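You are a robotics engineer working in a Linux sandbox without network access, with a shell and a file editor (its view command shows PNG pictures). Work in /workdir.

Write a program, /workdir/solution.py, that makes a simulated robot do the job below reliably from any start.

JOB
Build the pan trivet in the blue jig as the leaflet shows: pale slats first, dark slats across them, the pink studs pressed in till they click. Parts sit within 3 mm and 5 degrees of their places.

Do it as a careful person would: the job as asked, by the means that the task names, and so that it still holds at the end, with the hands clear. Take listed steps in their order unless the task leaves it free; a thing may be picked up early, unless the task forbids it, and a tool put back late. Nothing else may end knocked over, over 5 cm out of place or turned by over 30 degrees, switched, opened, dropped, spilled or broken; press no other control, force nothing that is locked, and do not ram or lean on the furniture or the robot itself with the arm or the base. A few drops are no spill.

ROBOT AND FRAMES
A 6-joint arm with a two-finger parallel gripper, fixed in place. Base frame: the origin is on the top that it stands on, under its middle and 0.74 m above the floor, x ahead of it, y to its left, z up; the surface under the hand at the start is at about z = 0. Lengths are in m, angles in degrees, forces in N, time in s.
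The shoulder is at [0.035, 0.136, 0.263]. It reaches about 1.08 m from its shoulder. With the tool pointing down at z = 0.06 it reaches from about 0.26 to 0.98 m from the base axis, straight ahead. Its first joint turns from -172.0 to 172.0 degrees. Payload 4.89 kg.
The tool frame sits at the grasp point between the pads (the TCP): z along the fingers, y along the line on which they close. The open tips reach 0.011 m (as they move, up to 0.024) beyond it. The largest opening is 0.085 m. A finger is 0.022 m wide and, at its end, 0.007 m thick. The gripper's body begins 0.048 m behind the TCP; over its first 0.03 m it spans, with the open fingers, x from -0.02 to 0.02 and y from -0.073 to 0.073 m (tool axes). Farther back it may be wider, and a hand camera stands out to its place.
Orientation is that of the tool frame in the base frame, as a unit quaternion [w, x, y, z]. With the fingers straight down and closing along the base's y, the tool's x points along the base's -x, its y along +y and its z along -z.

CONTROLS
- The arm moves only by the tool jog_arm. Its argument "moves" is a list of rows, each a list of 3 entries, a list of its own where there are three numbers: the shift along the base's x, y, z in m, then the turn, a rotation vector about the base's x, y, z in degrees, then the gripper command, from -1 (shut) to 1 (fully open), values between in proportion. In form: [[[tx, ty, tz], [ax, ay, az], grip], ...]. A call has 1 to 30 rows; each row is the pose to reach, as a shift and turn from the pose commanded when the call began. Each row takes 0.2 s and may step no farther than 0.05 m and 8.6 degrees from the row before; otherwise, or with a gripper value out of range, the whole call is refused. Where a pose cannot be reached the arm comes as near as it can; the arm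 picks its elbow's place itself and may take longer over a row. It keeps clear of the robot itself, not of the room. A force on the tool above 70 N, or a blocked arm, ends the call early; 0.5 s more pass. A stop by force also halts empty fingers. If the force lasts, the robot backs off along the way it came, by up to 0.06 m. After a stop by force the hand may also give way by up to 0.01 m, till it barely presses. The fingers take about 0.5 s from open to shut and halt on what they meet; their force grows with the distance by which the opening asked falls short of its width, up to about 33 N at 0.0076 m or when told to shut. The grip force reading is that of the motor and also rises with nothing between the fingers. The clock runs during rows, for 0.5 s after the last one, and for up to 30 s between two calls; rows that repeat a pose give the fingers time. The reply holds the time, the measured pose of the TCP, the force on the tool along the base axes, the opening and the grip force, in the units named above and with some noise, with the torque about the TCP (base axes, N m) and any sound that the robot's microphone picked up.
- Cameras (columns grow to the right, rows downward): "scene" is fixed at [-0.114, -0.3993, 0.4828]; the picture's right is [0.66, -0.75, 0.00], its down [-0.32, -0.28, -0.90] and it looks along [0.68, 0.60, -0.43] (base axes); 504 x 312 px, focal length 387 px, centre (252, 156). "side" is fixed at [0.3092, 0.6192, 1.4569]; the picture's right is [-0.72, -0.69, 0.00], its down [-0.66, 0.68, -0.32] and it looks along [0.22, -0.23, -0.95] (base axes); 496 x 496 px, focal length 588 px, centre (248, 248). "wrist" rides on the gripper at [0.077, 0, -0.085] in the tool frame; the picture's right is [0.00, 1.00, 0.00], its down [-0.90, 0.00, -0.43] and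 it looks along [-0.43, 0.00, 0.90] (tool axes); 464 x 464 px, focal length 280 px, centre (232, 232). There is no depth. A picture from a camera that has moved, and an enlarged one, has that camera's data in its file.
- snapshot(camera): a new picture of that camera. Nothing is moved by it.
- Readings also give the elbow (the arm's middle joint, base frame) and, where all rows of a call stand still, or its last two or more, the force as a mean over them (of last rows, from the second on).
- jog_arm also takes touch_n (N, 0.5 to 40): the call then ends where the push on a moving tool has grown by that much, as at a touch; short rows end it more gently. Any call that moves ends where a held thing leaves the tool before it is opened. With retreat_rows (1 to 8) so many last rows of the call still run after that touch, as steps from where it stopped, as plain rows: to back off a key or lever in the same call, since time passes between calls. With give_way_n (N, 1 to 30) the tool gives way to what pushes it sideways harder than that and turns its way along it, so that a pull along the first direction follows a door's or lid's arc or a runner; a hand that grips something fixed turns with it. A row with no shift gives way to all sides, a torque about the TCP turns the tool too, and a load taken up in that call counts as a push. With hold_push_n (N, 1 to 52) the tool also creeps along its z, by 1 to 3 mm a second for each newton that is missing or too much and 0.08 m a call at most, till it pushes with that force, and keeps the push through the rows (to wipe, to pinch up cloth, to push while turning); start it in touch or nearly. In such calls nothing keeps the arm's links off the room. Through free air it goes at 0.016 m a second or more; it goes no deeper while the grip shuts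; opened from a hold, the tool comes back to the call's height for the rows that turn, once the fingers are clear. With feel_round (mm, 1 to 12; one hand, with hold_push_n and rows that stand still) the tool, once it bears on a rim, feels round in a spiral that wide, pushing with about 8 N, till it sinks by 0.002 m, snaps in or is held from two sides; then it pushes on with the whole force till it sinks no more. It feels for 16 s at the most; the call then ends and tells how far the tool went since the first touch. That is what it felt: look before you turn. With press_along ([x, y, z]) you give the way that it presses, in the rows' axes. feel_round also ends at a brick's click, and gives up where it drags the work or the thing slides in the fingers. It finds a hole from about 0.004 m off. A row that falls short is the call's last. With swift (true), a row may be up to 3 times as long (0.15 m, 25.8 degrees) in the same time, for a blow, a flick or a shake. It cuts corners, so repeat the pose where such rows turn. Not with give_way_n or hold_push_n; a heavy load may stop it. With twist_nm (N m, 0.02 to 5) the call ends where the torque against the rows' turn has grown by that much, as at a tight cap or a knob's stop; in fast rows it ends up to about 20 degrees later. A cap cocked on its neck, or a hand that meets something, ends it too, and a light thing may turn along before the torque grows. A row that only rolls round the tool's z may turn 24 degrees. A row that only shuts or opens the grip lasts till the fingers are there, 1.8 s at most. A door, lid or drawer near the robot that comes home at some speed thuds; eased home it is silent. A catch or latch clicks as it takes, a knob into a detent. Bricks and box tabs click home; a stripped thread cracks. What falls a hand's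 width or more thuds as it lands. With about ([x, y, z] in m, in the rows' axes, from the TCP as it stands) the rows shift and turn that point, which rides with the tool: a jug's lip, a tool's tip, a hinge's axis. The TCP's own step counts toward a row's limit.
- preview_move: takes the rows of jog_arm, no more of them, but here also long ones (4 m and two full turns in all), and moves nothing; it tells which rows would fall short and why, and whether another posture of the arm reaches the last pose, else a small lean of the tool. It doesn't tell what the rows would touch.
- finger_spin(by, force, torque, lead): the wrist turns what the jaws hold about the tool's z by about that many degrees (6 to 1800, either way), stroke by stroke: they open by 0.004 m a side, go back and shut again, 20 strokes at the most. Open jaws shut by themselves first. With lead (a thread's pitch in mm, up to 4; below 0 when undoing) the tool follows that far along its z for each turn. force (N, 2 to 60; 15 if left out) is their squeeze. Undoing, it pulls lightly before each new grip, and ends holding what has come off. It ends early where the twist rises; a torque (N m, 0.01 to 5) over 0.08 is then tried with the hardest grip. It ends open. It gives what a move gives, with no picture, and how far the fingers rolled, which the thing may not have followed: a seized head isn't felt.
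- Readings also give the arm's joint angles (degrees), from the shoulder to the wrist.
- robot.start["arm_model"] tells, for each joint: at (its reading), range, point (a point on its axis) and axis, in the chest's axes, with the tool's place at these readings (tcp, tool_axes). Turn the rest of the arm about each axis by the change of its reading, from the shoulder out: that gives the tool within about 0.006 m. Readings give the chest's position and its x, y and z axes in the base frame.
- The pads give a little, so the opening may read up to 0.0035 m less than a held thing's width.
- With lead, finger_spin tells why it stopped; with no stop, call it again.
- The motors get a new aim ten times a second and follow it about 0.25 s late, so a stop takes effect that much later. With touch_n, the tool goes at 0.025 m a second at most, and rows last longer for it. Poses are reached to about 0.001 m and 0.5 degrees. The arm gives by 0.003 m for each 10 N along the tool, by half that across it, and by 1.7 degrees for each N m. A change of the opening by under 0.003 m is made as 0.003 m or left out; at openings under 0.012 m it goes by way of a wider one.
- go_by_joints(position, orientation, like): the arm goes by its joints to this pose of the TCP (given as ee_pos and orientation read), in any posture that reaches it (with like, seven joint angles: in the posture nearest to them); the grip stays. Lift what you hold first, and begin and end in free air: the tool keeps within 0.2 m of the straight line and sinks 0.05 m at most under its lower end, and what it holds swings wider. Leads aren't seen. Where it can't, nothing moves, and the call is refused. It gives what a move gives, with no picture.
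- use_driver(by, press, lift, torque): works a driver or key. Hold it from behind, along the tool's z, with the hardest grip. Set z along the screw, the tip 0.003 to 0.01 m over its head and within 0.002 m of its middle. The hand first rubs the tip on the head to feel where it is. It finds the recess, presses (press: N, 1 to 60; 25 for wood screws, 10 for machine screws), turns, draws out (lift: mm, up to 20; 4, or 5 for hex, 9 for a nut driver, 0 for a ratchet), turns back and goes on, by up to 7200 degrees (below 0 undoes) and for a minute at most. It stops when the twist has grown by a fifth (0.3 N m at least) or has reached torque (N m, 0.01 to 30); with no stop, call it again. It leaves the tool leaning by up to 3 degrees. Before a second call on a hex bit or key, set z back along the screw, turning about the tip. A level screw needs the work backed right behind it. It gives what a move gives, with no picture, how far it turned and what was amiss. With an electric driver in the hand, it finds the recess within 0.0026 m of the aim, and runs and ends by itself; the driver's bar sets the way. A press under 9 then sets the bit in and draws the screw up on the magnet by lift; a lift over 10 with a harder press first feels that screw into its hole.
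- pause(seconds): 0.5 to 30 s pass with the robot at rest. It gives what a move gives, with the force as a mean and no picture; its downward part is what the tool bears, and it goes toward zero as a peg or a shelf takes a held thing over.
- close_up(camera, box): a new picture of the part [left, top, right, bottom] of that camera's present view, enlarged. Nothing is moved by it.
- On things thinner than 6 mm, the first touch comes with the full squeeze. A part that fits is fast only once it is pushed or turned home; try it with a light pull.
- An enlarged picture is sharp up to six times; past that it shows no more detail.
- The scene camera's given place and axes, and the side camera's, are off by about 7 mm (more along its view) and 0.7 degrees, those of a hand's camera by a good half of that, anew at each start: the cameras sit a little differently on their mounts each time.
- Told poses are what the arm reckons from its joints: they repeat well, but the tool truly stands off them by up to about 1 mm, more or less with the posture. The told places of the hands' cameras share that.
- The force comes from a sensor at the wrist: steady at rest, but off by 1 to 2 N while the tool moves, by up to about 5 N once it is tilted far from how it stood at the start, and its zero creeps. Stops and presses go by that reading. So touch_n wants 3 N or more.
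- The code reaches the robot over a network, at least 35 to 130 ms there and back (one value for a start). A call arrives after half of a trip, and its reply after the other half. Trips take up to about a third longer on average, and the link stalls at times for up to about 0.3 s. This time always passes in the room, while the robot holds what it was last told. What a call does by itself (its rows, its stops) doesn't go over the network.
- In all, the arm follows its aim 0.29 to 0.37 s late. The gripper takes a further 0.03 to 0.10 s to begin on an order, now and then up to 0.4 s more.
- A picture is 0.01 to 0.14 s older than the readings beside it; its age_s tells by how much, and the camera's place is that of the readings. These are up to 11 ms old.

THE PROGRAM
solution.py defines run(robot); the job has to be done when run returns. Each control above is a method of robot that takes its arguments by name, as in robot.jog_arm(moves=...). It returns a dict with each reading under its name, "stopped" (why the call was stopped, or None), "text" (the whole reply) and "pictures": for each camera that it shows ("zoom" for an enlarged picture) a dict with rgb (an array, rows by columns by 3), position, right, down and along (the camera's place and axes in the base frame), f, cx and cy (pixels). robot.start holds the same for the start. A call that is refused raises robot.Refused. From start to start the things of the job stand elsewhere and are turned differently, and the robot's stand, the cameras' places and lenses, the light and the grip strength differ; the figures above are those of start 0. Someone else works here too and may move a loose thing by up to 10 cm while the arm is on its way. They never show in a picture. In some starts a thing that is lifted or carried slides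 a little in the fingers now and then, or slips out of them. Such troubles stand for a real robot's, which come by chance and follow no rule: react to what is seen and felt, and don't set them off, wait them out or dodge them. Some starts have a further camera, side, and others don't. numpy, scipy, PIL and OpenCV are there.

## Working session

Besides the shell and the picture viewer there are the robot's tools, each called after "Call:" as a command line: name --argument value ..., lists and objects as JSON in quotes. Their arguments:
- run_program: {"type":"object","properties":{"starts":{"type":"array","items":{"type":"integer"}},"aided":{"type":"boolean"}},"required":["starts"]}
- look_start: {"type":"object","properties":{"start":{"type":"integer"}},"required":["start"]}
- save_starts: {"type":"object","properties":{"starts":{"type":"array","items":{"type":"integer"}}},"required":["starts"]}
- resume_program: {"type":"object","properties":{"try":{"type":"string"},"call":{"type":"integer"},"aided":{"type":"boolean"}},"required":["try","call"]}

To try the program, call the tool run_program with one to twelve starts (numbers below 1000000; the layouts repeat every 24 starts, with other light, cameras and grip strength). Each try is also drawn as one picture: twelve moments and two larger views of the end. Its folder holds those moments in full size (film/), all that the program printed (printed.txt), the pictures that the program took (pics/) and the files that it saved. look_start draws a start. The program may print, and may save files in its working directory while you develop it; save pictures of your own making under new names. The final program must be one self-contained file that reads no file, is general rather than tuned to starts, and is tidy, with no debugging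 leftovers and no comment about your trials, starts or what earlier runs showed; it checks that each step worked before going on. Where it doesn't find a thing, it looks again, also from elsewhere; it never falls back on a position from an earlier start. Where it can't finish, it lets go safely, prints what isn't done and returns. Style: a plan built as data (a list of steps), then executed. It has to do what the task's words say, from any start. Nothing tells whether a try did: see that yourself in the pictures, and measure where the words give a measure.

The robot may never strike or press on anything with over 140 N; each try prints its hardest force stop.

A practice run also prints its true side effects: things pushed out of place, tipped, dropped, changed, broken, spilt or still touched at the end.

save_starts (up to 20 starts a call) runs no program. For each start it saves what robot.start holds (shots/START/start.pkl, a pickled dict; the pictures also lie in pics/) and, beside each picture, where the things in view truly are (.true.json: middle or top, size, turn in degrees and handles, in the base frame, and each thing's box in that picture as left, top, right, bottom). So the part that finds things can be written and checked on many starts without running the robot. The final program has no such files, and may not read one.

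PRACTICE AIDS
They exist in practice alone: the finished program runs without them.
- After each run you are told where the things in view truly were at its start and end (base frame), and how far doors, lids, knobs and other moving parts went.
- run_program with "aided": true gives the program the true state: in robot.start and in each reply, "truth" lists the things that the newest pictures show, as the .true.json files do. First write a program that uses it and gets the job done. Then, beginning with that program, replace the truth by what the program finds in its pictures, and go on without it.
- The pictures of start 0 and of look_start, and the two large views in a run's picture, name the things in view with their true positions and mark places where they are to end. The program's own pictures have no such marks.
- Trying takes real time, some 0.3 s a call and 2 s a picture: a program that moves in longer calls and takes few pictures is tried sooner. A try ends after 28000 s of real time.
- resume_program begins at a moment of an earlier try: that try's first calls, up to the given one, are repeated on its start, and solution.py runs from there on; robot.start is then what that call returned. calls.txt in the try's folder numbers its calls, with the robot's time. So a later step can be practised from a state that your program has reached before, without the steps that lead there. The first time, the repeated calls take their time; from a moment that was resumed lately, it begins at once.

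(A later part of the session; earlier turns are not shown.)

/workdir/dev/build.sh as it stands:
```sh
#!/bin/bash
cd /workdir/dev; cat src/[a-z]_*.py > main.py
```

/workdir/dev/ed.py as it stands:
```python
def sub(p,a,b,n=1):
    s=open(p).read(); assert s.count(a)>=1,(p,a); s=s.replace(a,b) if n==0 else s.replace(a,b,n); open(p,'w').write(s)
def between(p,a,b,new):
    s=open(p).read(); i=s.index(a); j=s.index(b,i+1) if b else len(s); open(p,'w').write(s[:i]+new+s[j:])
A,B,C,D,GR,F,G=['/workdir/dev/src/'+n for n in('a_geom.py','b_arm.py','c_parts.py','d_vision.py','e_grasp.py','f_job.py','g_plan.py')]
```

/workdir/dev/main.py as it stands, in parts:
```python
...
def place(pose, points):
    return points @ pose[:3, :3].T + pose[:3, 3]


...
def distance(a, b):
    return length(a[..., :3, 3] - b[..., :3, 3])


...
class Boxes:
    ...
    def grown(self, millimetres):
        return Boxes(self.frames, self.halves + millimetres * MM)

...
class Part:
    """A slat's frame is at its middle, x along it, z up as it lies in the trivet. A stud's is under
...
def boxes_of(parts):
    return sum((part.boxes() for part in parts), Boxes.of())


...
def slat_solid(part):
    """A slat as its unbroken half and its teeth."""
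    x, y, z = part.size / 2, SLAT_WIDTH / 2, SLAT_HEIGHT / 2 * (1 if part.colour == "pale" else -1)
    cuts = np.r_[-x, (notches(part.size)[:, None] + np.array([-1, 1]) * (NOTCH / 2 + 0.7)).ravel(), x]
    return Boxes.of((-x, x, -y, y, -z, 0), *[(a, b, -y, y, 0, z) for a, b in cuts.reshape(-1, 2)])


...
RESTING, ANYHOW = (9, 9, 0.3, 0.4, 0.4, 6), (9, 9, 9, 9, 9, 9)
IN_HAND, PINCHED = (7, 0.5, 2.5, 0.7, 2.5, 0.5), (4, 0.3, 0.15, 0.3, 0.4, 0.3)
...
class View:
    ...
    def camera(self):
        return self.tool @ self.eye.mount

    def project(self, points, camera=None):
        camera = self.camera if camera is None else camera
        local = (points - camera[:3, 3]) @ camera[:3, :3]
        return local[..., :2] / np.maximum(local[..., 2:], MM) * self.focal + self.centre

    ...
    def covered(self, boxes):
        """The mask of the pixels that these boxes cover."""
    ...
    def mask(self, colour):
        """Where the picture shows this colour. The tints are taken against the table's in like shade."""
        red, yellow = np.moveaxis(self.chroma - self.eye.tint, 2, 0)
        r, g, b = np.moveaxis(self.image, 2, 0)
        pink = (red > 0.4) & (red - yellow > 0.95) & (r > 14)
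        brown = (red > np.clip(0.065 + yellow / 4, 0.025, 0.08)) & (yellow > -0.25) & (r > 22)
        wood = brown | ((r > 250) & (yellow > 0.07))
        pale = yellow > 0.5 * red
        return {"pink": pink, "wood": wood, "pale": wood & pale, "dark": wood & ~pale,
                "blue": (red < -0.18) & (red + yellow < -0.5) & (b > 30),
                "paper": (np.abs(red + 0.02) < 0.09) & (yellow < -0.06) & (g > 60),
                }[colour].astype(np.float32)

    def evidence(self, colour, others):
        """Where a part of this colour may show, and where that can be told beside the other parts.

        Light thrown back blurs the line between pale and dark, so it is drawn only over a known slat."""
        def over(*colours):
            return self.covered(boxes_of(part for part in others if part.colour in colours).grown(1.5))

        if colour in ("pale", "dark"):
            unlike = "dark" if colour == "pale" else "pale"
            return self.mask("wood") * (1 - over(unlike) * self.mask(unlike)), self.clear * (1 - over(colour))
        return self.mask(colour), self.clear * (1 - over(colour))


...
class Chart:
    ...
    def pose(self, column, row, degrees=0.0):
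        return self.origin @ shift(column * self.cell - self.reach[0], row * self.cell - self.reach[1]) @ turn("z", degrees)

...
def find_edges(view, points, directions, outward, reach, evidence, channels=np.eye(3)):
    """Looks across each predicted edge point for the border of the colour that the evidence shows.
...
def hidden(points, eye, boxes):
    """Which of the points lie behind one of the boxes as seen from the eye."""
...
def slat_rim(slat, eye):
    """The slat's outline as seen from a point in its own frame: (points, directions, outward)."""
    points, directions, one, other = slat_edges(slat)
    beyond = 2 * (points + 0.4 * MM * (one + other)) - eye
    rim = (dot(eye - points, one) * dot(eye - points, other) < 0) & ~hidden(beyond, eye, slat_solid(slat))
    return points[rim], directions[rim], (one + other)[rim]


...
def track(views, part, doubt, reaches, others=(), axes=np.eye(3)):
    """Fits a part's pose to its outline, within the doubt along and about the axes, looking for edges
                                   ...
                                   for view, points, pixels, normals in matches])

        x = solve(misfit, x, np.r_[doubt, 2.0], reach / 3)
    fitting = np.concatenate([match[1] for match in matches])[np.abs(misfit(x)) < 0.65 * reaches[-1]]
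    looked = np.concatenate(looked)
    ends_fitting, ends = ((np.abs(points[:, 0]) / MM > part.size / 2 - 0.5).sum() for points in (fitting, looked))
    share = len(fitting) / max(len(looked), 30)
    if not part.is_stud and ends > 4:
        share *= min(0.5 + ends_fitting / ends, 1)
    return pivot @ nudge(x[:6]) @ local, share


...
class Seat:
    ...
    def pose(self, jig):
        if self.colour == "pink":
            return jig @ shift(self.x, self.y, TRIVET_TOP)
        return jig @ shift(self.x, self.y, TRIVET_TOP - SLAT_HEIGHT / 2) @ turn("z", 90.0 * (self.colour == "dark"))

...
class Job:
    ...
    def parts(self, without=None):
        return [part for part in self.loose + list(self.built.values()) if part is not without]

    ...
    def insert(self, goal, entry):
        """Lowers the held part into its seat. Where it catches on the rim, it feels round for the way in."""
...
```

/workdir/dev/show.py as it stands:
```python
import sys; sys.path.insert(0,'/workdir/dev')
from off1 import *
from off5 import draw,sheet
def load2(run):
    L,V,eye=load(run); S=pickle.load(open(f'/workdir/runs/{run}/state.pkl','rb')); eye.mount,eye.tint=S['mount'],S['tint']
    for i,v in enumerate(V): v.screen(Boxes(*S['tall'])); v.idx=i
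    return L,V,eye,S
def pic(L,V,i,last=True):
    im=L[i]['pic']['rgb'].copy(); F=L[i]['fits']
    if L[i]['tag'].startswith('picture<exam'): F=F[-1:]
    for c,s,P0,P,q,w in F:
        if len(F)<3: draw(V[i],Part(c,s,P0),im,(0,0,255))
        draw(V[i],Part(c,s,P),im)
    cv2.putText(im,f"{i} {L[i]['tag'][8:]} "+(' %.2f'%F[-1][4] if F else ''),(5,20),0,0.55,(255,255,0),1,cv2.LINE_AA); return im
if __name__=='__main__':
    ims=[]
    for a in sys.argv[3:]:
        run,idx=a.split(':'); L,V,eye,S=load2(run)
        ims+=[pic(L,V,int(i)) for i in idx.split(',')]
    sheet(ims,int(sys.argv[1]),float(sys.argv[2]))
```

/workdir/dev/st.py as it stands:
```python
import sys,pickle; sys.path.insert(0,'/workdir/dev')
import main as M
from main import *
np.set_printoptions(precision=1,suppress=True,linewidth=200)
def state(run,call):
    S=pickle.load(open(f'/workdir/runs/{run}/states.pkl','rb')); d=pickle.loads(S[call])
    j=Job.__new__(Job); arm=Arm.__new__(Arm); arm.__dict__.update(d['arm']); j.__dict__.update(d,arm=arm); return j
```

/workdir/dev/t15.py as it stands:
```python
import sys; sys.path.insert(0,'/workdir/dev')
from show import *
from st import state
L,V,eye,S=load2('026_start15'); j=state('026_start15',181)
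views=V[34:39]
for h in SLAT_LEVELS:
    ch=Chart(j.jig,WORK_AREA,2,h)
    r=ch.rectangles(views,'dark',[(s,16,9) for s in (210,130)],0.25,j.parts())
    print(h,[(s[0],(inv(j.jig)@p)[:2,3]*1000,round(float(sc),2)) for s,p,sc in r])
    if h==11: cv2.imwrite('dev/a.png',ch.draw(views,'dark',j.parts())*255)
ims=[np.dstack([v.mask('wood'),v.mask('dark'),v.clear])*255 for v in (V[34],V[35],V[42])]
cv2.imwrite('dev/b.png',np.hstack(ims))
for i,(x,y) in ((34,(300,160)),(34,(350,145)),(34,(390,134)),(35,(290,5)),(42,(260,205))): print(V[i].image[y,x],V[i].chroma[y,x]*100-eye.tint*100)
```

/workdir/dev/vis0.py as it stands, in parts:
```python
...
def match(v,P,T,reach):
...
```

```bash
cd /workdir && python3 dev/show.py 3 1.1 026_start0:36,28 024_start5:23 026_start11:25 026_start12:26 026_start6:19; sed -n '/STEP lay the long pale slat at (0, 40)/,/STEP lay the long dark slat at (0, 0)/p' runs/026_start0/trace.txt | cut -c1-200
```

```text
STEP lay the long pale slat at (0, 40) t91 real100 call 47
    choose pale open 30 lean 0/0 camup 0.0 tip [-20.   0.  -3.] t0.0
    track 17 take<fetch<lay_slat pale 210 d [-0.2  0.1  0.   0.1  0.  -0. ] q0.94 at [-275.    54.5   11.5]
    choose pale open 30 lean 0/0 camup 0.0 tip [-20.   0.  -3.] t0.0
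    t98 take<fetch<lay_slat err [-0.7 -0.3  0.1] F [ 0.1 -0.3  0.3] w30.1  
    t99 grip<take<fetch err [0.1 0.  0.3] F [ 0.4 -0.2  1. ] w16.0  
    t104 travel<insert<lay_slat err [27.1 28.2  0.5] F [ 0.2 -0.6 -0.3] w0.0 stopped in row 11: the held thing left the tool; the commanded pose is 
    TRAVEL the part slipped out of the fingers goal [ 667.7  209.8   80.7 -166.   -69.2    0.3] is [ 694.8  238.    81.2 -157.1  -87.4    0.4] ang 12.9 q [  7.   36.9  98.6 135.3  89.9 141.7] time_s: 
TROUBLE the part slipped out of the fingers call 54
STEP find the loose parts t104 real112 call 54
    parts [18, 19, 20, 21, 22] pa130(-231,43,11)1 pa130(-351,42,11)1 da130(176,34,11)1 pa210(-423,-115,11)1 da210(274,80,11)1 da210(384,12,11)1 da210(225,63,11)1 da130(330,18,11)1 pa210(-94,30,33)0 pi
STEP lay the long pale slat at (0, 40) t121 real133 call 66
    examined 24 ('pale', 210) [-91.5  27.4  24.3  76.2   8.2  16.9] z [0.1 1.  0.2] True True
    choose None pale [-91.5  27.4  24.3]
    choose pale open 30 lean 29/60 camup 0.4 tip [-60.    2.5  -0. ] t0.2
    track 25 take<restage<fetch pale 210 d [ 0.1 -0.   0.3  0.   0.1 -0.1] q0.80 at [-91.3  27.1  24.3]
    choose pale open 30 lean 29/60 camup 0.4 tip [-60.    2.5  -0. ] t0.1
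    t153 take<restage<fetch err [-0.1  0.   0.3] F [-0.4 -0.8  1. ] w30.4  
    t154 grip<take<restage err [ 0.  -0.1 -0.1] F [-0.4 -0.9  0.9] w22.1  
    track 26 look_in_hand<put_down<restage pale 210 d [-0.2  0.3  0.1  0.2  0.1 -0. ] q0.96 at [ -39.7 -220.2  144.2]
    t166 put_down<restage<fetch err [-0.5 -0.4  3. ] F [-0.5  0.8 -0.7] w22.1 stopped in row 14: the force on the tool changed by as much as was ask 
    t167 grip<let_go<put_down err [ 0.   0.  -0.1] F [-0.3  0.9 -1.6] w30.7  
    choose pale open 30 lean 60/30 camup -0.9 tip [-20.    0.    2.5] t0.0
    track 27 take<fetch<lay_slat pale 210 d [-0.  -0.7 -0.5  0.7  0.  -0.1] q1.00 at [ -39.6 -219.2  105.1]
    choose pale open 30 lean 60/30 camup -0.9 tip [-20.    0.    2.5] t0.0
    t178 take<fetch<lay_slat err [ 0.1  0.1 -0.1] F [-1.8 -3.2 -0.9] w30.7  
    t180 grip<take<fetch err [0.  0.  0.2] F [-1.6 -3.  -0.3] w16.0  
    track 28 look_in_hand<insert<lay_slat pale 210 d [ 5.2 -0.3 -3.3 -0.2 -1.   0.1] q0.51 at [ 5.5 40.3 55.5]
    t193 insert<lay_slat<carry_out err [-0.3  0.4  6. ] F [-0.6 -1.9  0.8] w16.0 stopped in row 17: the force on the tool changed by as much as was ask 
    t210 insert<lay_slat<carry_out err [-0.4 -0.8 -1.5] F [-6.5 -2.   8.1] w16.0  
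    t212 grip<let_go<lay_slat err [0.  0.1 0. ] F [-0.7 -2.   0.1] w24.8  
    t221 touch_top<lay_slat<carry_out err [ 0.3 -0.2  9.7] F [-0.2 -0.6  1.6] w0.0 stopped in row 17: the force on the tool changed by as much as was ask 
STEP lay the long pale slat at (0, -40) t222 real213 call 100
    choose None pale [-423.2 -115.    11.1]
    choose pale open 30 lean 22/0 camup -0.0 tip [-20.   0.   0.] t0.5
    track 29 take<restage<fetch pale 210 d [-0.3 -0.2 -0.1 -0.1  0.   0. ] q1.00 at [-422.9 -115.2   11. ]
    choose pale open 30 lean 22/0 camup -0.0 tip [-20.   0.   0.] t0.2
    t232 take<restage<fetch err [ 0.1  0.2 -0.4] F [-0.6 -1.8  0.4] w30.1  
    t233 grip<take<restage err [0.4 0.  2.5] F [-0.7 -1.5  4.9] w16.0  
    t243 put_down<restage<fetch err [ 0.1 -0.5  3.9] F [ 0.4 -0.3  0.1] w16.0 stopped in row 12: the force on the tool changed by as much as was ask 
    t245 grip<let_go<put_down err [0. 0. 0.] F [ 0.1 -0.4  0.3] w24.8  
    examined 31 ('pale', 210) [   0.3 -219.3   11.4    0.1   -0.3  179.7] z [ 0. -0.  1.] True True
    choose pale open 30 lean 0/0 camup -0.0 tip [-20.   0.  -3.] t0.0
    track 32 take<fetch<lay_slat pale 210 d [-0.1  0.1  0.  -0.   0.  -0.1] q0.99 at [   0.4 -219.4   11.4]
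    choose pale open 30 lean 0/0 camup -0.0 tip [-20.   0.  -3.] t0.0
    t262 take<fetch<lay_slat err [-0.1  0.9  0.5] F [ 0.4 -0.5  0.6] w30.4  
    t263 grip<take<fetch err [0.  0.  0.2] F [ 0.  -0.5  0.9] w16.0  
    track 33 look_in_hand<insert<lay_slat pale 210 d [-0.   0.5  0.4  0.1  0.2 -0.2] q0.98 at [  0.9 -39.8  60.2]
    t272 insert<lay_slat<carry_out err [0.  0.  2.9] F [ 1.6 -0.8  3.9] w16.0  
    t274 grip<let_go<lay_slat err [-0.1  0.1  0. ] F [ 0.4 -0.4  0.8] w24.8  
    t282 touch_top<lay_slat<carry_out err [0.1 0.4 8.1] F [ 0.1 -0.4  1.6] w0.0 stopped in row 18: the force on the tool changed by as much as was ask 
STEP lay the short pale slat at (0, 80) t284 real266 call 131
    choose pale open 30 lean 0/0 camup 0.0 tip [20.  0. -3.] t0.1
    track 34 take<fetch<lay_slat pale 130 d [-0.1 -0.4  0.  -0.  -0.   0.1] q0.84 at [-230.2   42.7   11.2]
    choose pale open 30 lean 0/0 camup 0.0 tip [20.  0. -3.] t0.0
    t291 take<fetch<lay_slat err [-0.  -0.3 -0.3] F [ 0.4 -0.6  0.5] w30.1  
    t293 grip<take<fetch err [0.  0.  0.1] F [ 0.2 -0.5  0.4] w16.0  
    track 35 look_in_hand<insert<lay_slat pale 130 d [ 0.4  0.1  0.5  0.   0.2 -0. ] q1.00 at [-0.2 80.3 60.9]
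    t303 insert<lay_slat<carry_out err [ 0.1 -0.3  5.5] F [ 0.  -0.5  0.6] w16.0 stopped in row 16: the force on the tool changed by as much as was ask 
    t305 grip<let_go<lay_slat err [-0.1 -0.1  0.1] F [ 0.4 -0.3  0.4] w25.3  
    t313 touch_top<lay_slat<carry_out err [-0.3  0.4  8. ] F [ 0.2 -0.3  1.4] w0.0 stopped in row 18: the force on the tool changed by as much as was ask 
STEP lay the short pale slat at (0, -80) t315 real294 call 147
    choose pale open 30 lean 10/10 camup 0.2 tip [20.   0.  -1.1] t0.0
    track 36 take<fetch<lay_slat pale 130 d [ 0.1 -0.1 -0.  -0.  -0.   0. ] q0.86 at [-350.9   42.1   11.3]
    choose pale open 30 lean 10/10 camup 0.2 tip [20.   0.  -1.1] t0.0
    t323 take<fetch<lay_slat err [-0.1  0.4  0.1] F [-0.1 -0.7  0.1] w30.1  
    t324 grip<take<fetch err [-0.1  0.   0.1] F [-0.1 -0.8  0.2] w16.0  
    track 37 look_in_hand<insert<lay_slat pale 130 d [ 0.1 -0.2 -0.1  0.  -0.1 -0.4] q0.96 at [ -0.9 -80.   59.6]
    t336 insert<lay_slat<carry_out err [0.2 0.1 2.4] F [-0.4 -0.3  4.5] w16.0  
    t338 grip<let_go<lay_slat err [-0.1  0.  -0.1] F [0.4 0.  0.1] w25.3  
    t346 touch_top<lay_slat<carry_out err [-0.5 -0.9  8.1] F [ 0.6 -0.1  1.2] w0.0 stopped in row 18: the force on the tool changed by as much as was ask 
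STEP check the pale slats t348 real322 call 163
TROUBLE not in place: long pale slat at (0, 40) call 167
STEP find the loose parts t353 real327 call 167
    parts [40, 41, 42, 43, 44] da130(176,34,11)1 da210(274,80,11)1 da210(384,12,11)1 da210(225,63,11)1 da130(330,18,11)1 pa210(-26,40,33)0 pi0(274,-74,7)0 pi0(-133,87,7)0 pi0(-177,-171,7)0 pi0(-337,-1
STEP lay the long pale slat at (0, 40) t371 real349 call 178
    examined 46 ('pale', 210) [-24.3  40.7  26.2  -0.2   1.8  -0.3] z [-0. -0.  1.] True True
    choose pale open 23 lean 2/0 camup -0.0 tip [-20.   0.  -3.] t0.1
    track 47 take<fetch<lay_slat pale 210 d [ 0.1 -0.1  0.1  0.  -0.1  0. ] q1.00 at [-24.1  40.5  26.3]
    choose pale open 30 lean 2/0 camup -0.0 tip [-20.   0.  -3.] t0.0
    t397 take<fetch<lay_slat err [ 0.1 -1.2 -0.2] F [ 0.1 -0.3  0.3] w30.1  
    t398 grip<take<fetch err [-0.5  0.5 -0.1] F [-2.1  1.4  0.3] w16.0  
    track 48 look_in_hand<insert<lay_slat pale 210 d [ 0.1 -0.8  0.3  0.4  0.1  0.1] q1.02 at [ 0.4 41.  60.4]
    t406 insert<lay_slat<carry_out err [-0.3 -0.2  1.8] F [-1.  -0.3  7. ] w16.0  
    t408 grip<let_go<lay_slat err [0. 0. 0.] F [ 0.1 -0.5  0.3] w25.3  
    t416 touch_top<lay_slat<carry_out err [0.5 0.4 7.9] F [ 0.1 -0.1  1.3] w0.0 stopped in row 19: the force on the tool changed by as much as was ask 
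STEP check the pale slats t418 real386 call 198
STEP lay the long dark slat at (0, 0) t424 real390 call 202
```

View /workdir/dev/a.png

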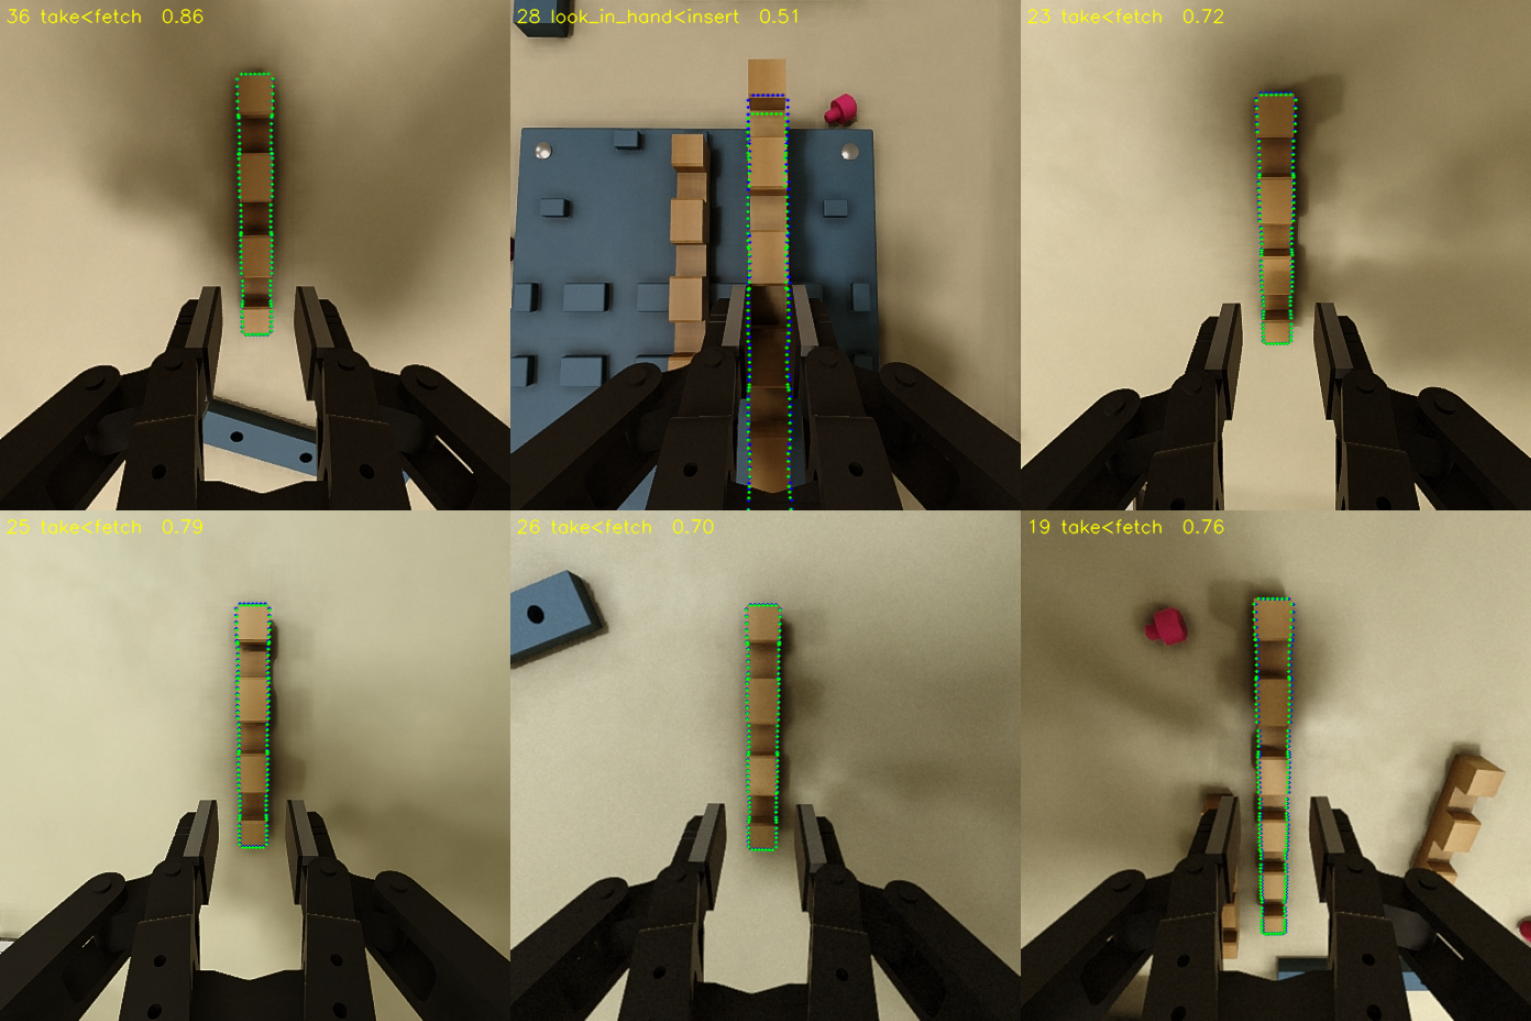

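```bash
cd /workdir && cat > dev/glare2.py <<'E'
import sys,glob,os; sys.path.insert(0,'/workdir/dev')
from show import *
runs=[os.path.basename(d) for d in sorted(glob.glob('runs/02[046]_*'))]
H={k:[] for k in ('pi','po','di','do')}
for run in runs:
    L,V,eye,S=load2(run)
    for i,v in enumerate(V):
        if not L[i]['tag'].startswith('picture<take') or not L[i]['fits']: continue
        c,s,P0,P,q,w=L[i]['fits'][-1]
        if c=='pink' or q<0.68 or (run,i)==('026_start10',15): continue
        p=Part(c,s,P); m=v.covered(slat_solid(p).at(P))
        inner=cv2.erode(m,np.ones((5,5)))*v.clear; outer=(cv2.dilate(m,np.ones((11,11)))-cv2.dilate(m,np.ones((5,5))))*v.clear
        f=np.dstack([v.chroma-eye.tint,v.image[...,0]])
        H[c[0]+'i'].append(f[inner>0]); H[c[0]+'o'].append(f[outer>0])
H={k:np.concatenate(x) for k,x in H.items()}; pickle.dump(H,open('dev/h.pkl','wb'))
ims=[]
for c in 'pd':
    im=np.zeros((150,150,3))
    for k,X in ((2,H[c+'i']),(1,H[c+'o'])):
        h=np.histogram2d(X[:,1],X[:,0],bins=150,range=[[-.4,.6],[-.3,.7]])[0]; im[...,k]=np.log1p(h)/np.log1p(h.max())*255
    im=cv2.resize(im[::-1].astype(np.uint8),None,fx=4,fy=4,interpolation=cv2.INTER_NEAREST)
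    for t in range(0,601,60): im[t-1:t]=im[t-1:t]//2+50; im[:,t-1:t]=im[:,t-1:t]//2+50
    ims.append(im)
cv2.imwrite('dev/a.png',np.hstack(ims))
for name,th in (('old',lambda y:0.08),('new',lambda y:np.clip(0.065+y/4,0.025,0.08)),('open',lambda y:np.maximum(0.065+y/4,0.025)),('third',lambda y:np.maximum(0.07+y/3,0.025)),('0.4',lambda y:np.maximum(0.075+y*.4,0.025))):
    print(name,{k:round(float((((X[:,0]>th(X[:,1]))&(X[:,1]>-0.25)&(X[:,2]>22))|((X[:,2]>250)&(X[:,1]>0.07))).mean()),4) for k,X in H.items()})
E
python3 dev/glare2.py
```

```text
old {'pi': 1.0, 'po': 0.017, 'di': 0.9857, 'do': 0.0004}
new {'pi': 1.0, 'po': 0.0511, 'di': 0.9873, 'do': 0.0077}
open {'pi': 0.9995, 'po': 0.0506, 'di': 0.9873, 'do': 0.0077}
third {'pi': 0.8839, 'po': 0.0424, 'di': 0.9873, 'do': 0.009}
0.4 {'pi': 0.4165, 'po': 0.0349, 'di': 0.9871, 'do': 0.0093}
```

View /workdir/dev/a.png

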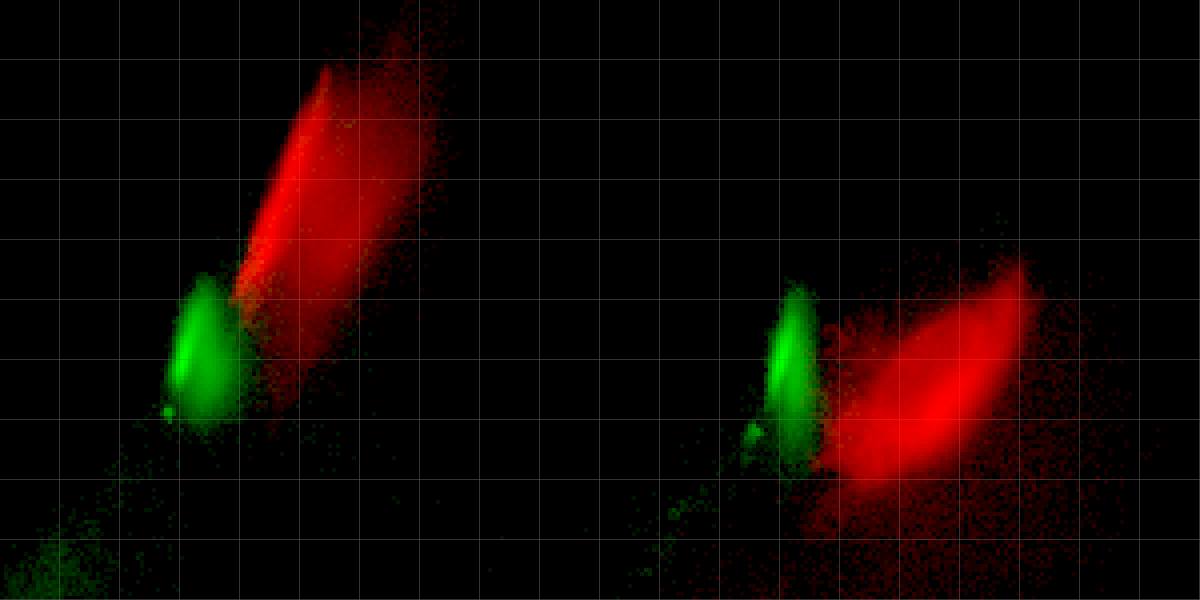

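```bash
cd /workdir && cat > dev/e1.py <<'E'
from ed import *
between(D,"        brown = (red >","                \"blue\"","""        glare = (red > 0.03) & (yellow < -0.06) & (g > 70)
        dark = ((red > 0.08) | glare) & (yellow > -0.25) & (r > 22)
        pale = ((red > 0.08) & (red + yellow / 2 > 0.125) & (r > 22)) | ((r > 250) & (yellow > 0.07))
        return {"pink": pink, "maybe pale": pale, "maybe dark": dark,
                "pale": pale & (yellow > red / 2), "dark": dark & (yellow <= red / 2),
""")
sub(D,"""            return self.mask("wood") * (1 - over(unlike) * self.mask(unlike)), self.clear * (1 - over(colour))
""","""            shown = self.mask("maybe " + colour) * (1 - over(unlike) * self.mask(unlike))
            return shown, self.clear * (1 - over(colour))
""")
sub(D,"min(0.5 + ends_fitting / ends, 1)","min(0.5 + 2 * ends_fitting / ends, 1)")
E
cd dev && python3 e1.py && ./build.sh && cd .. && sed -i "s/v.mask('wood')/v.mask('maybe dark')/" dev/t15.py && python3 dev/t15.py 2>/dev/null | head -2
cat > dev/ends.py <<'E'
import sys,glob,os,re; sys.path.insert(0,'/workdir/dev')
from show import *
from st import state
ALL={}
for run in sys.argv[1:]:
    L,V,eye,S=load2(run); call=None; out=[]
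    def note(k,i,q,a):
        ALL.setdefault(k,[]).append((q,a))
        if a<q-0.05 or a<0.7: out.append('%d%s %.2f>%.2f'%(i,k,q,a))
    for line in open(f'runs/{run}/trace.txt',errors='ignore'):
        m=re.match(r'STEP.* call (\d+)',line)
        if m: call=int(m[1])
        m=re.match(r'    inspect (\d+)',line)
        if m:
            i=int(m[1]); j=state(run,call)
            for (seat,p),(c,s,P0,P,q,w) in zip(j.built.items(),L[i]['fits']):
                if c!='pink': note('i'+c[0]+str(len(j.built)),i,q,track(V[i-1:i+1],Part(c,s,P0),np.array(RESTING)/3,(4,2,2),j.parts(p))[1])
        m=re.match(r'    track (\d+) (take|look_in_hand)\S* (pale|dark) (\d+)',line)
        if not m: continue
        i=int(m[1]); j=state(run,call); c,s,P0,P,q,w=L[i]['fits'][-1]
        if m[2]=='take':
            cand=[p for p in j.loose if p.kind==(c,s)]; me=min(cand,key=lambda p:distance(p.pose,P0))
            a=track([V[i]],Part(c,s,P0),RESTING,(14,7,4,2),j.parts(me))[1]
        else:
            V[i].clear=1-V[i].covered(V[i].hand)
            a=track([V[i]],Part(c,s,P0),IN_HAND,(30,15,6,3,2),j.parts(me),V[i].tool[:3,:3])[1]
        note(m[2][0]+c[0],i,q,a)
    print(run,out,flush=True)
for k,x in ALL.items(): print(k,len(x),np.percentile(x,[5,25,50],axis=0).T*100)
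E
python3 dev/ends.py 026_start{0,6,10,11,12,15} 024_start{0,1,4,5,7}
```

```text
11 [(210, array([ 384., -172.]), 0.89), (130, array([184.,  70.]), 0.25)]
22 [(210, array([ 384., -168.]), 0.86), (130, array([326.,  44.]), 0.27), (130, array([184.,  70.]), 0.26)]
026_start0 ['28lp 0.51>0.27', '48lp 1.02>0.80']
026_start6 ['23tp 0.00>0.00']
026_start10 ['15tp 0.81>0.41', '16lp 0.86>0.43', '17lp 0.67>0.39', '18lp 0.86>0.40']
026_start11 []
026_start12 []
026_start15 ['33td 0.00>0.00']
024_start0 []
024_start1 []
024_start4 []
024_start5 []
024_start7 []
tp 63 [[76.5 86.1 93. ]
 [75.1 92.7 96.5]]
lp 60 [[ 85.7  98.2 100. ]
 [ 42.7  96.9 100. ]]
td 59 [[92.7 96.5 99. ]
 [93.9 97.1 99.3]]
ld 53 [[78.2 86.4 89.7]
 [84.5 88.9 91.2]]
```

```bash
cd /workdir && cat > dev/insp.py <<'E'
import sys,glob,os,re; sys.path.insert(0,'/workdir/dev')
from show import *
from st import state
for run in sys.argv[1:]:
    L,V,eye,S=load2(run)
    I=[i for i in range(len(L)) if 'inspect' in L[i]['tag']]
    for i in I[1::2]:
        parts=[Part(c,s,P0) for c,s,P0,P,q,w in L[i]['fits']]; old=[f[4] for f in L[i]['fits']]
        new=[track(V[i-1:i+1],p,np.array(RESTING)/3,(4,2,2),[o for o in parts if o is not p]) for p in parts]
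        print(run,i,' '.join('%.0f>%.0f'%(a*100,b[1]*100) for a,b in zip(old,new)),'max off %.1f'%max(distance(p.pose,n[0])*1000 for p,n in zip(parts,new)))
E
python3 dev/insp.py 026_start{0,6,10,11,12} 024_start{1,4,5,7}
```

```text
026_start0 39 100>100 53>49 90>87 95>92 90>77 max off 2.9
026_start0 50 100>100 89>88 96>91 92>78 94>94 max off 0.6
026_start0 75 95>95 69>73 86>77 83>63 77>78 88>90 76>75 67>68 50>52 60>60 max off 2.2
026_start0 118 99>99 75>76 86>84 79>69 83>76 69>69 63>63 66>65 55>56 58>57 90>90 80>80 81>81 87>87 88>88 96>96 max off 1.2
026_start6 32 100>100 93>93 85>85 85>83 82>75 max off 0.9
026_start6 50 96>96 76>80 69>70 86>86 78>64 90>89 69>77 76>76 48>50 52>52 max off 1.4
026_start6 86 97>96 75>77 71>72 87>84 65>62 76>75 53>62 63>64 52>52 55>54 95>95 81>81 75>75 75>75 84>84 78>78 max off 1.7
026_start10 35 100>100 83>83 80>81 94>92 76>58 max off 0.8
026_start10 47 94>94 81>81 75>77 84>78 70>49 83>86 63>66 68>69 58>59 51>51 max off 2.1
026_start10 81 97>96 80>81 76>78 87>82 63>42 73>78 50>60 64>67 50>52 50>50 94>94 76>76 74>74 70>70 92>92 86>86 max off 1.8
026_start11 28 100>100 92>92 90>89 90>88 91>77 max off 0.5
026_start11 43 98>98 79>81 83>75 87>87 76>71 88>89 74>74 70>72 56>57 54>54 max off 2.0
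026_start11 74 95>97 75>80 77>77 88>86 78>68 74>75 66>72 67>69 47>49 55>53 89>89 85>85 83>83 86>86 83>83 94>94 max off 1.7
026_start12 29 100>100 87>87 86>86 90>88 83>75 max off 0.5
026_start12 41 97>97 74>78 74>79 86>85 71>68 90>90 69>74 80>81 48>50 46>46 max off 2.2
026_start12 72 97>96 81>84 74>74 85>85 68>58 75>74 61>68 72>75 43>44 50>50 90>90 79>79 83>83 86>86 91>91 79>79 max off 1.7
024_start1 30 100>100 91>91 94>85 98>94 92>80 max off 0.7
024_start1 42 96>96 79>75 69>71 88>86 81>66 87>87 69>76 71>75 54>58 57>57 max off 1.7
024_start1 77 90>91 82>84 75>76 89>87 71>60 65>65 55>57 67>69 47>45 51>51 92>92 84>84 84>84 89>89 92>92 85>85 max off 1.8
024_start4 28 100>100 92>91 85>87 93>85 80>67 max off 0.7
024_start4 40 96>96 87>86 79>80 84>81 70>58 87>89 69>75 72>70 41>43 52>52 max off 1.8
024_start4 73 97>96 76>77 71>68 91>90 72>52 74>77 57>64 63>64 53>54 59>58 89>89 85>85 75>75 76>76 87>87 84>84 max off 1.6
024_start5 26 100>100 94>94 94>93 96>91 94>90 max off 0.6
024_start5 41 96>96 91>90 71>74 86>84 77>66 76>76 69>68 63>64 58>59 51>51 max off 2.1
024_start5 75 94>96 90>79 73>73 81>82 79>65 77>76 78>81 67>66 58>60 58>59 84>84 79>79 89>89 88>88 89>89 73>73 max off 1.7
024_start7 30 100>100 78>78 81>89 82>78 70>67 max off 1.0
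024_start7 42 96>96 78>82 77>79 82>80 63>63 86>87 76>75 72>78 57>56 50>48 max off 1.7
024_start7 73 95>95 80>79 78>77 85>80 65>55 74>73 59>55 65>70 49>50 63>60 84>84 67>67 73>73 66>66 77>77 75>75 max off 2.3
```

```bash
cd /workdir && cat > dev/insp2.py <<'E'
import sys,glob,os,re; sys.path.insert(0,'/workdir/dev')
from show import *
run,i=sys.argv[1],int(sys.argv[2])
L,V,eye,S=load2(run)
parts=[Part(c,s,P0) for c,s,P0,P,q,w in L[i]['fits']]
ims=[]
for k in (i-1,i):
    v=V[k]; Z=3; im=cv2.resize(L[k]['pic']['rgb'],None,fx=Z,fy=Z,interpolation=cv2.INTER_CUBIC); im=(255*(im/255)**0.7).astype(np.uint8)
    for p in parts:
        if p.is_stud: continue
        others=[o for o in parts if o is not p]; e=place(inv(p.pose),v.camera[:3,3]); rim=np.array(slat_rim(p,e))
        rim=rim[:,~hidden(place(p.pose,rim[0]),v.camera[:3,3],boxes_of(others).grown(-.5))]
        px,n,op,fd=find_edges(v,place(p.pose,rim[0]),*rim[1:]@p.pose[:3,:3].T,2,v.evidence(p.colour,others))
        for u,o,f in zip(v.project(place(p.pose,rim[0])),op,fd):
            if o or f: cv2.circle(im,tuple(((u+.5)*Z).astype(int).tolist()),2,(0,255,0) if f else (255,0,0),-1)
    c=(v.project(S['jig'][:3,3])*Z).astype(int); ims.append(im[max(c[1]-400,0):c[1]+400,max(c[0]-400,0):c[0]+400])
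for p in parts:
    P,q=track(V[i-1:i+1],p,np.array(RESTING)/3,(4,2,2),[o for o in parts if o is not p]); print(p.kind,(inv(p.pose)@P)[:3,3]*1000,round(q,2))
h=min(m.shape[0] for m in ims); cv2.imwrite('dev/a.png',np.hstack([m[:h] for m in ims])[...,::-1])
E
python3 dev/insp2.py 026_start10 81
```

```text
('pale', 210) [-0.3  0.1  0. ] 0.96
('pale', 210) [0.7 1.6 0. ] 0.81
('pale', 210) [ 0.7 -1.2  0. ] 0.78
('pale', 130) [-0.3  0.6  0. ] 0.82
('pale', 130) [-0.6 -0.6  0. ] 0.42
('dark', 210) [-0.2 -0.4 -0. ] 0.78
('dark', 210) [ 0.2 -1.7  0. ] 0.6
('dark', 210) [ 0.1  1.2 -0. ] 0.67
('dark', 130) [ 0.4 -0.5 -0. ] 0.52
('dark', 130) [0.1 0.1 0. ] 0.5
('pink', 0) [ 0.3  0.3 -0. ] 0.94
('pink', 0) [ 0.9  0.3 -0. ] 0.76
('pink', 0) [-0.9  0.1 -0. ] 0.74
('pink', 0) [ 0.4 -0.6 -0. ] 0.7
('pink', 0) [ 0.7 -1.1 -0. ] 0.92
('pink', 0) [-1.4 -1.2 -0. ] 0.86
```

View /workdir/dev/a.png

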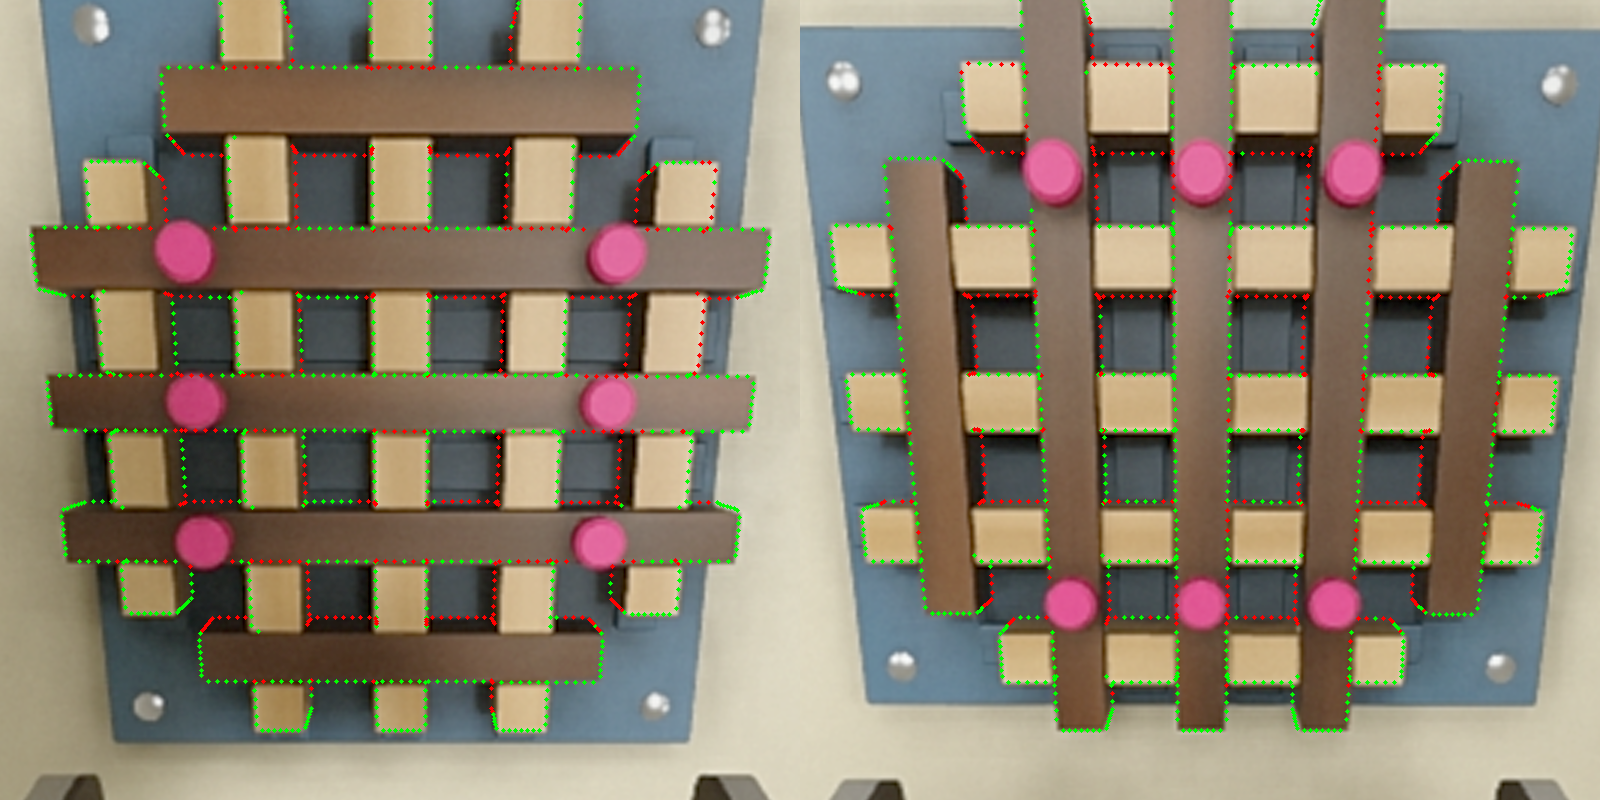

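```bash
cd /workdir && cat > dev/e1.py <<'E'
from ed import *
sub(D,"""            return shown, self.clear * (1 - over(colour))
""","""            return shown, self.clear * (1 - over(colour)) * np.maximum(shown, 1 - self.mask("murky"))
""")
sub(D,"""        return {"pink": pink, "maybe pale": pale, "maybe dark": dark,
""","""        return {"pink": pink, "maybe pale": pale, "maybe dark": dark, "murky": (r < 45) & (b < r + 4),
""")
E
cd dev && python3 e1.py && ./build.sh && cd .. && python3 dev/insp.py 026_start{0,6,10,11,12} 024_start{1,4} ; python3 dev/ends.py 026_start{0,6,10,11,12,15} 024_start{0,1,4,5,7}; python3 dev/insp2.py 026_start10 81 >/dev/null
```

```text
026_start0 39 100>103 53>45 90>94 95>120 90>89 max off 2.5
026_start0 50 100>104 89>96 96>99 92>87 94>108 max off 1.3
026_start0 75 95>95 69>83 86>93 83>89 77>78 88>88 76>83 67>93 50>97 60>104 max off 1.6
026_start0 118 99>98 75>90 86>88 79>85 83>87 69>76 63>81 66>91 55>95 58>97 90>90 80>80 81>81 87>87 88>88 96>96 max off 1.3
026_start6 32 100>103 93>106 85>96 85>132 82>93 max off 1.5
026_start6 50 96>109 76>77 69>84 86>90 78>91 90>84 69>94 76>92 48>77 52>100 max off 1.1
026_start6 86 97>105 75>71 71>92 87>110 65>87 76>88 53>80 63>81 52>88 55>114 95>95 81>81 75>75 75>75 84>84 78>78 max off 1.7
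026_start10 35 100>104 83>92 80>95 94>107 76>78 max off 1.6
026_start10 47 94>96 81>85 75>87 84>102 70>69 83>94 63>104 68>82 58>101 51>87 max off 2.0
026_start10 81 97>94 80>79 76>83 87>83 63>57 73>81 50>95 64>97 50>92 50>105 94>94 76>76 74>74 70>70 92>92 86>86 max off 1.8
026_start11 28 100>126 92>133 90>98 90>192 91>92 max off 0.5
026_start11 43 98>108 79>108 83>89 87>165 76>95 88>94 74>103 70>87 56>103 54>122 max off 1.2
026_start11 74 95>106 75>108 77>90 88>159 78>85 74>79 66>94 67>94 47>79 55>110 89>89 85>85 83>83 86>86 83>83 94>94 max off 1.7
026_start12 29 100>118 87>97 86>97 90>178 83>89 max off 0.5
026_start12 41 97>96 74>85 74>87 86>121 71>90 90>93 69>93 80>95 48>91 46>96 max off 1.2
026_start12 72 97>103 81>83 74>83 85>142 68>88 75>83 61>86 72>92 43>79 50>112 90>90 79>79 83>83 86>86 91>91 79>79 max off 1.7
024_start1 30 100>112 91>141 94>97 98>174 92>89 max off 0.7
024_start1 42 96>123 79>125 69>96 88>171 81>92 87>84 69>90 71>88 54>98 57>113 max off 1.5
024_start1 77 90>121 82>121 75>98 89>187 71>98 65>81 55>94 67>86 47>103 51>114 92>92 84>84 84>84 89>89 92>92 85>85 max off 1.3
024_start4 28 100>114 92>125 85>98 93>132 80>87 max off 1.7
024_start4 40 96>105 87>106 79>93 84>122 70>80 87>93 69>105 72>94 41>78 52>124 max off 1.4
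024_start4 73 97>96 76>90 71>83 91>148 72>76 74>87 57>97 63>86 53>89 59>128 89>89 85>85 75>75 76>76 87>87 84>84 max off 1.8
026_start0 ['16lp 0.98>0.93', '28lp 0.51>0.28', '37lp 0.96>0.83', '48lp 1.02>0.53']
026_start6 ['18lp 1.00>0.93', '22lp 0.93>0.83', '23tp 0.00>0.00', '30lp 0.98>0.77']
026_start10 ['15tp 0.81>0.41', '16lp 0.86>0.45', '17lp 0.67>0.37', '18lp 0.86>0.42']
026_start11 ['24lp 1.00>0.90']
026_start12 ['21lp 1.00>0.83', '27lp 1.00>0.93']
026_start15 ['22lp 1.00>0.90', '24lp 1.00>0.90', '33td 0.00>0.00']
024_start0 ['45ld 0.89>0.73']
024_start1 ['18lp 1.00>0.83']
024_start4 ['22lp 1.00>0.90', '24lp 1.00>0.33', '26lp 1.00>0.90']
024_start5 ['18lp 1.02>0.38']
024_start7 ['18lp 1.00>0.80', '22lp 1.00>0.90', '24lp 0.93>0.47']
tp 63 [[76.5 86.1 93. ]
 [87.8 94.7 98.1]]
lp 60 [[ 85.7  98.2 100. ]
 [ 37.5  90.   96.7]]
td 59 [[ 92.7  96.5  99. ]
 [ 93.7  97.1 100. ]]
ld 53 [[ 78.2  86.4  89.7]
 [ 88.4  94.5 100. ]]
```

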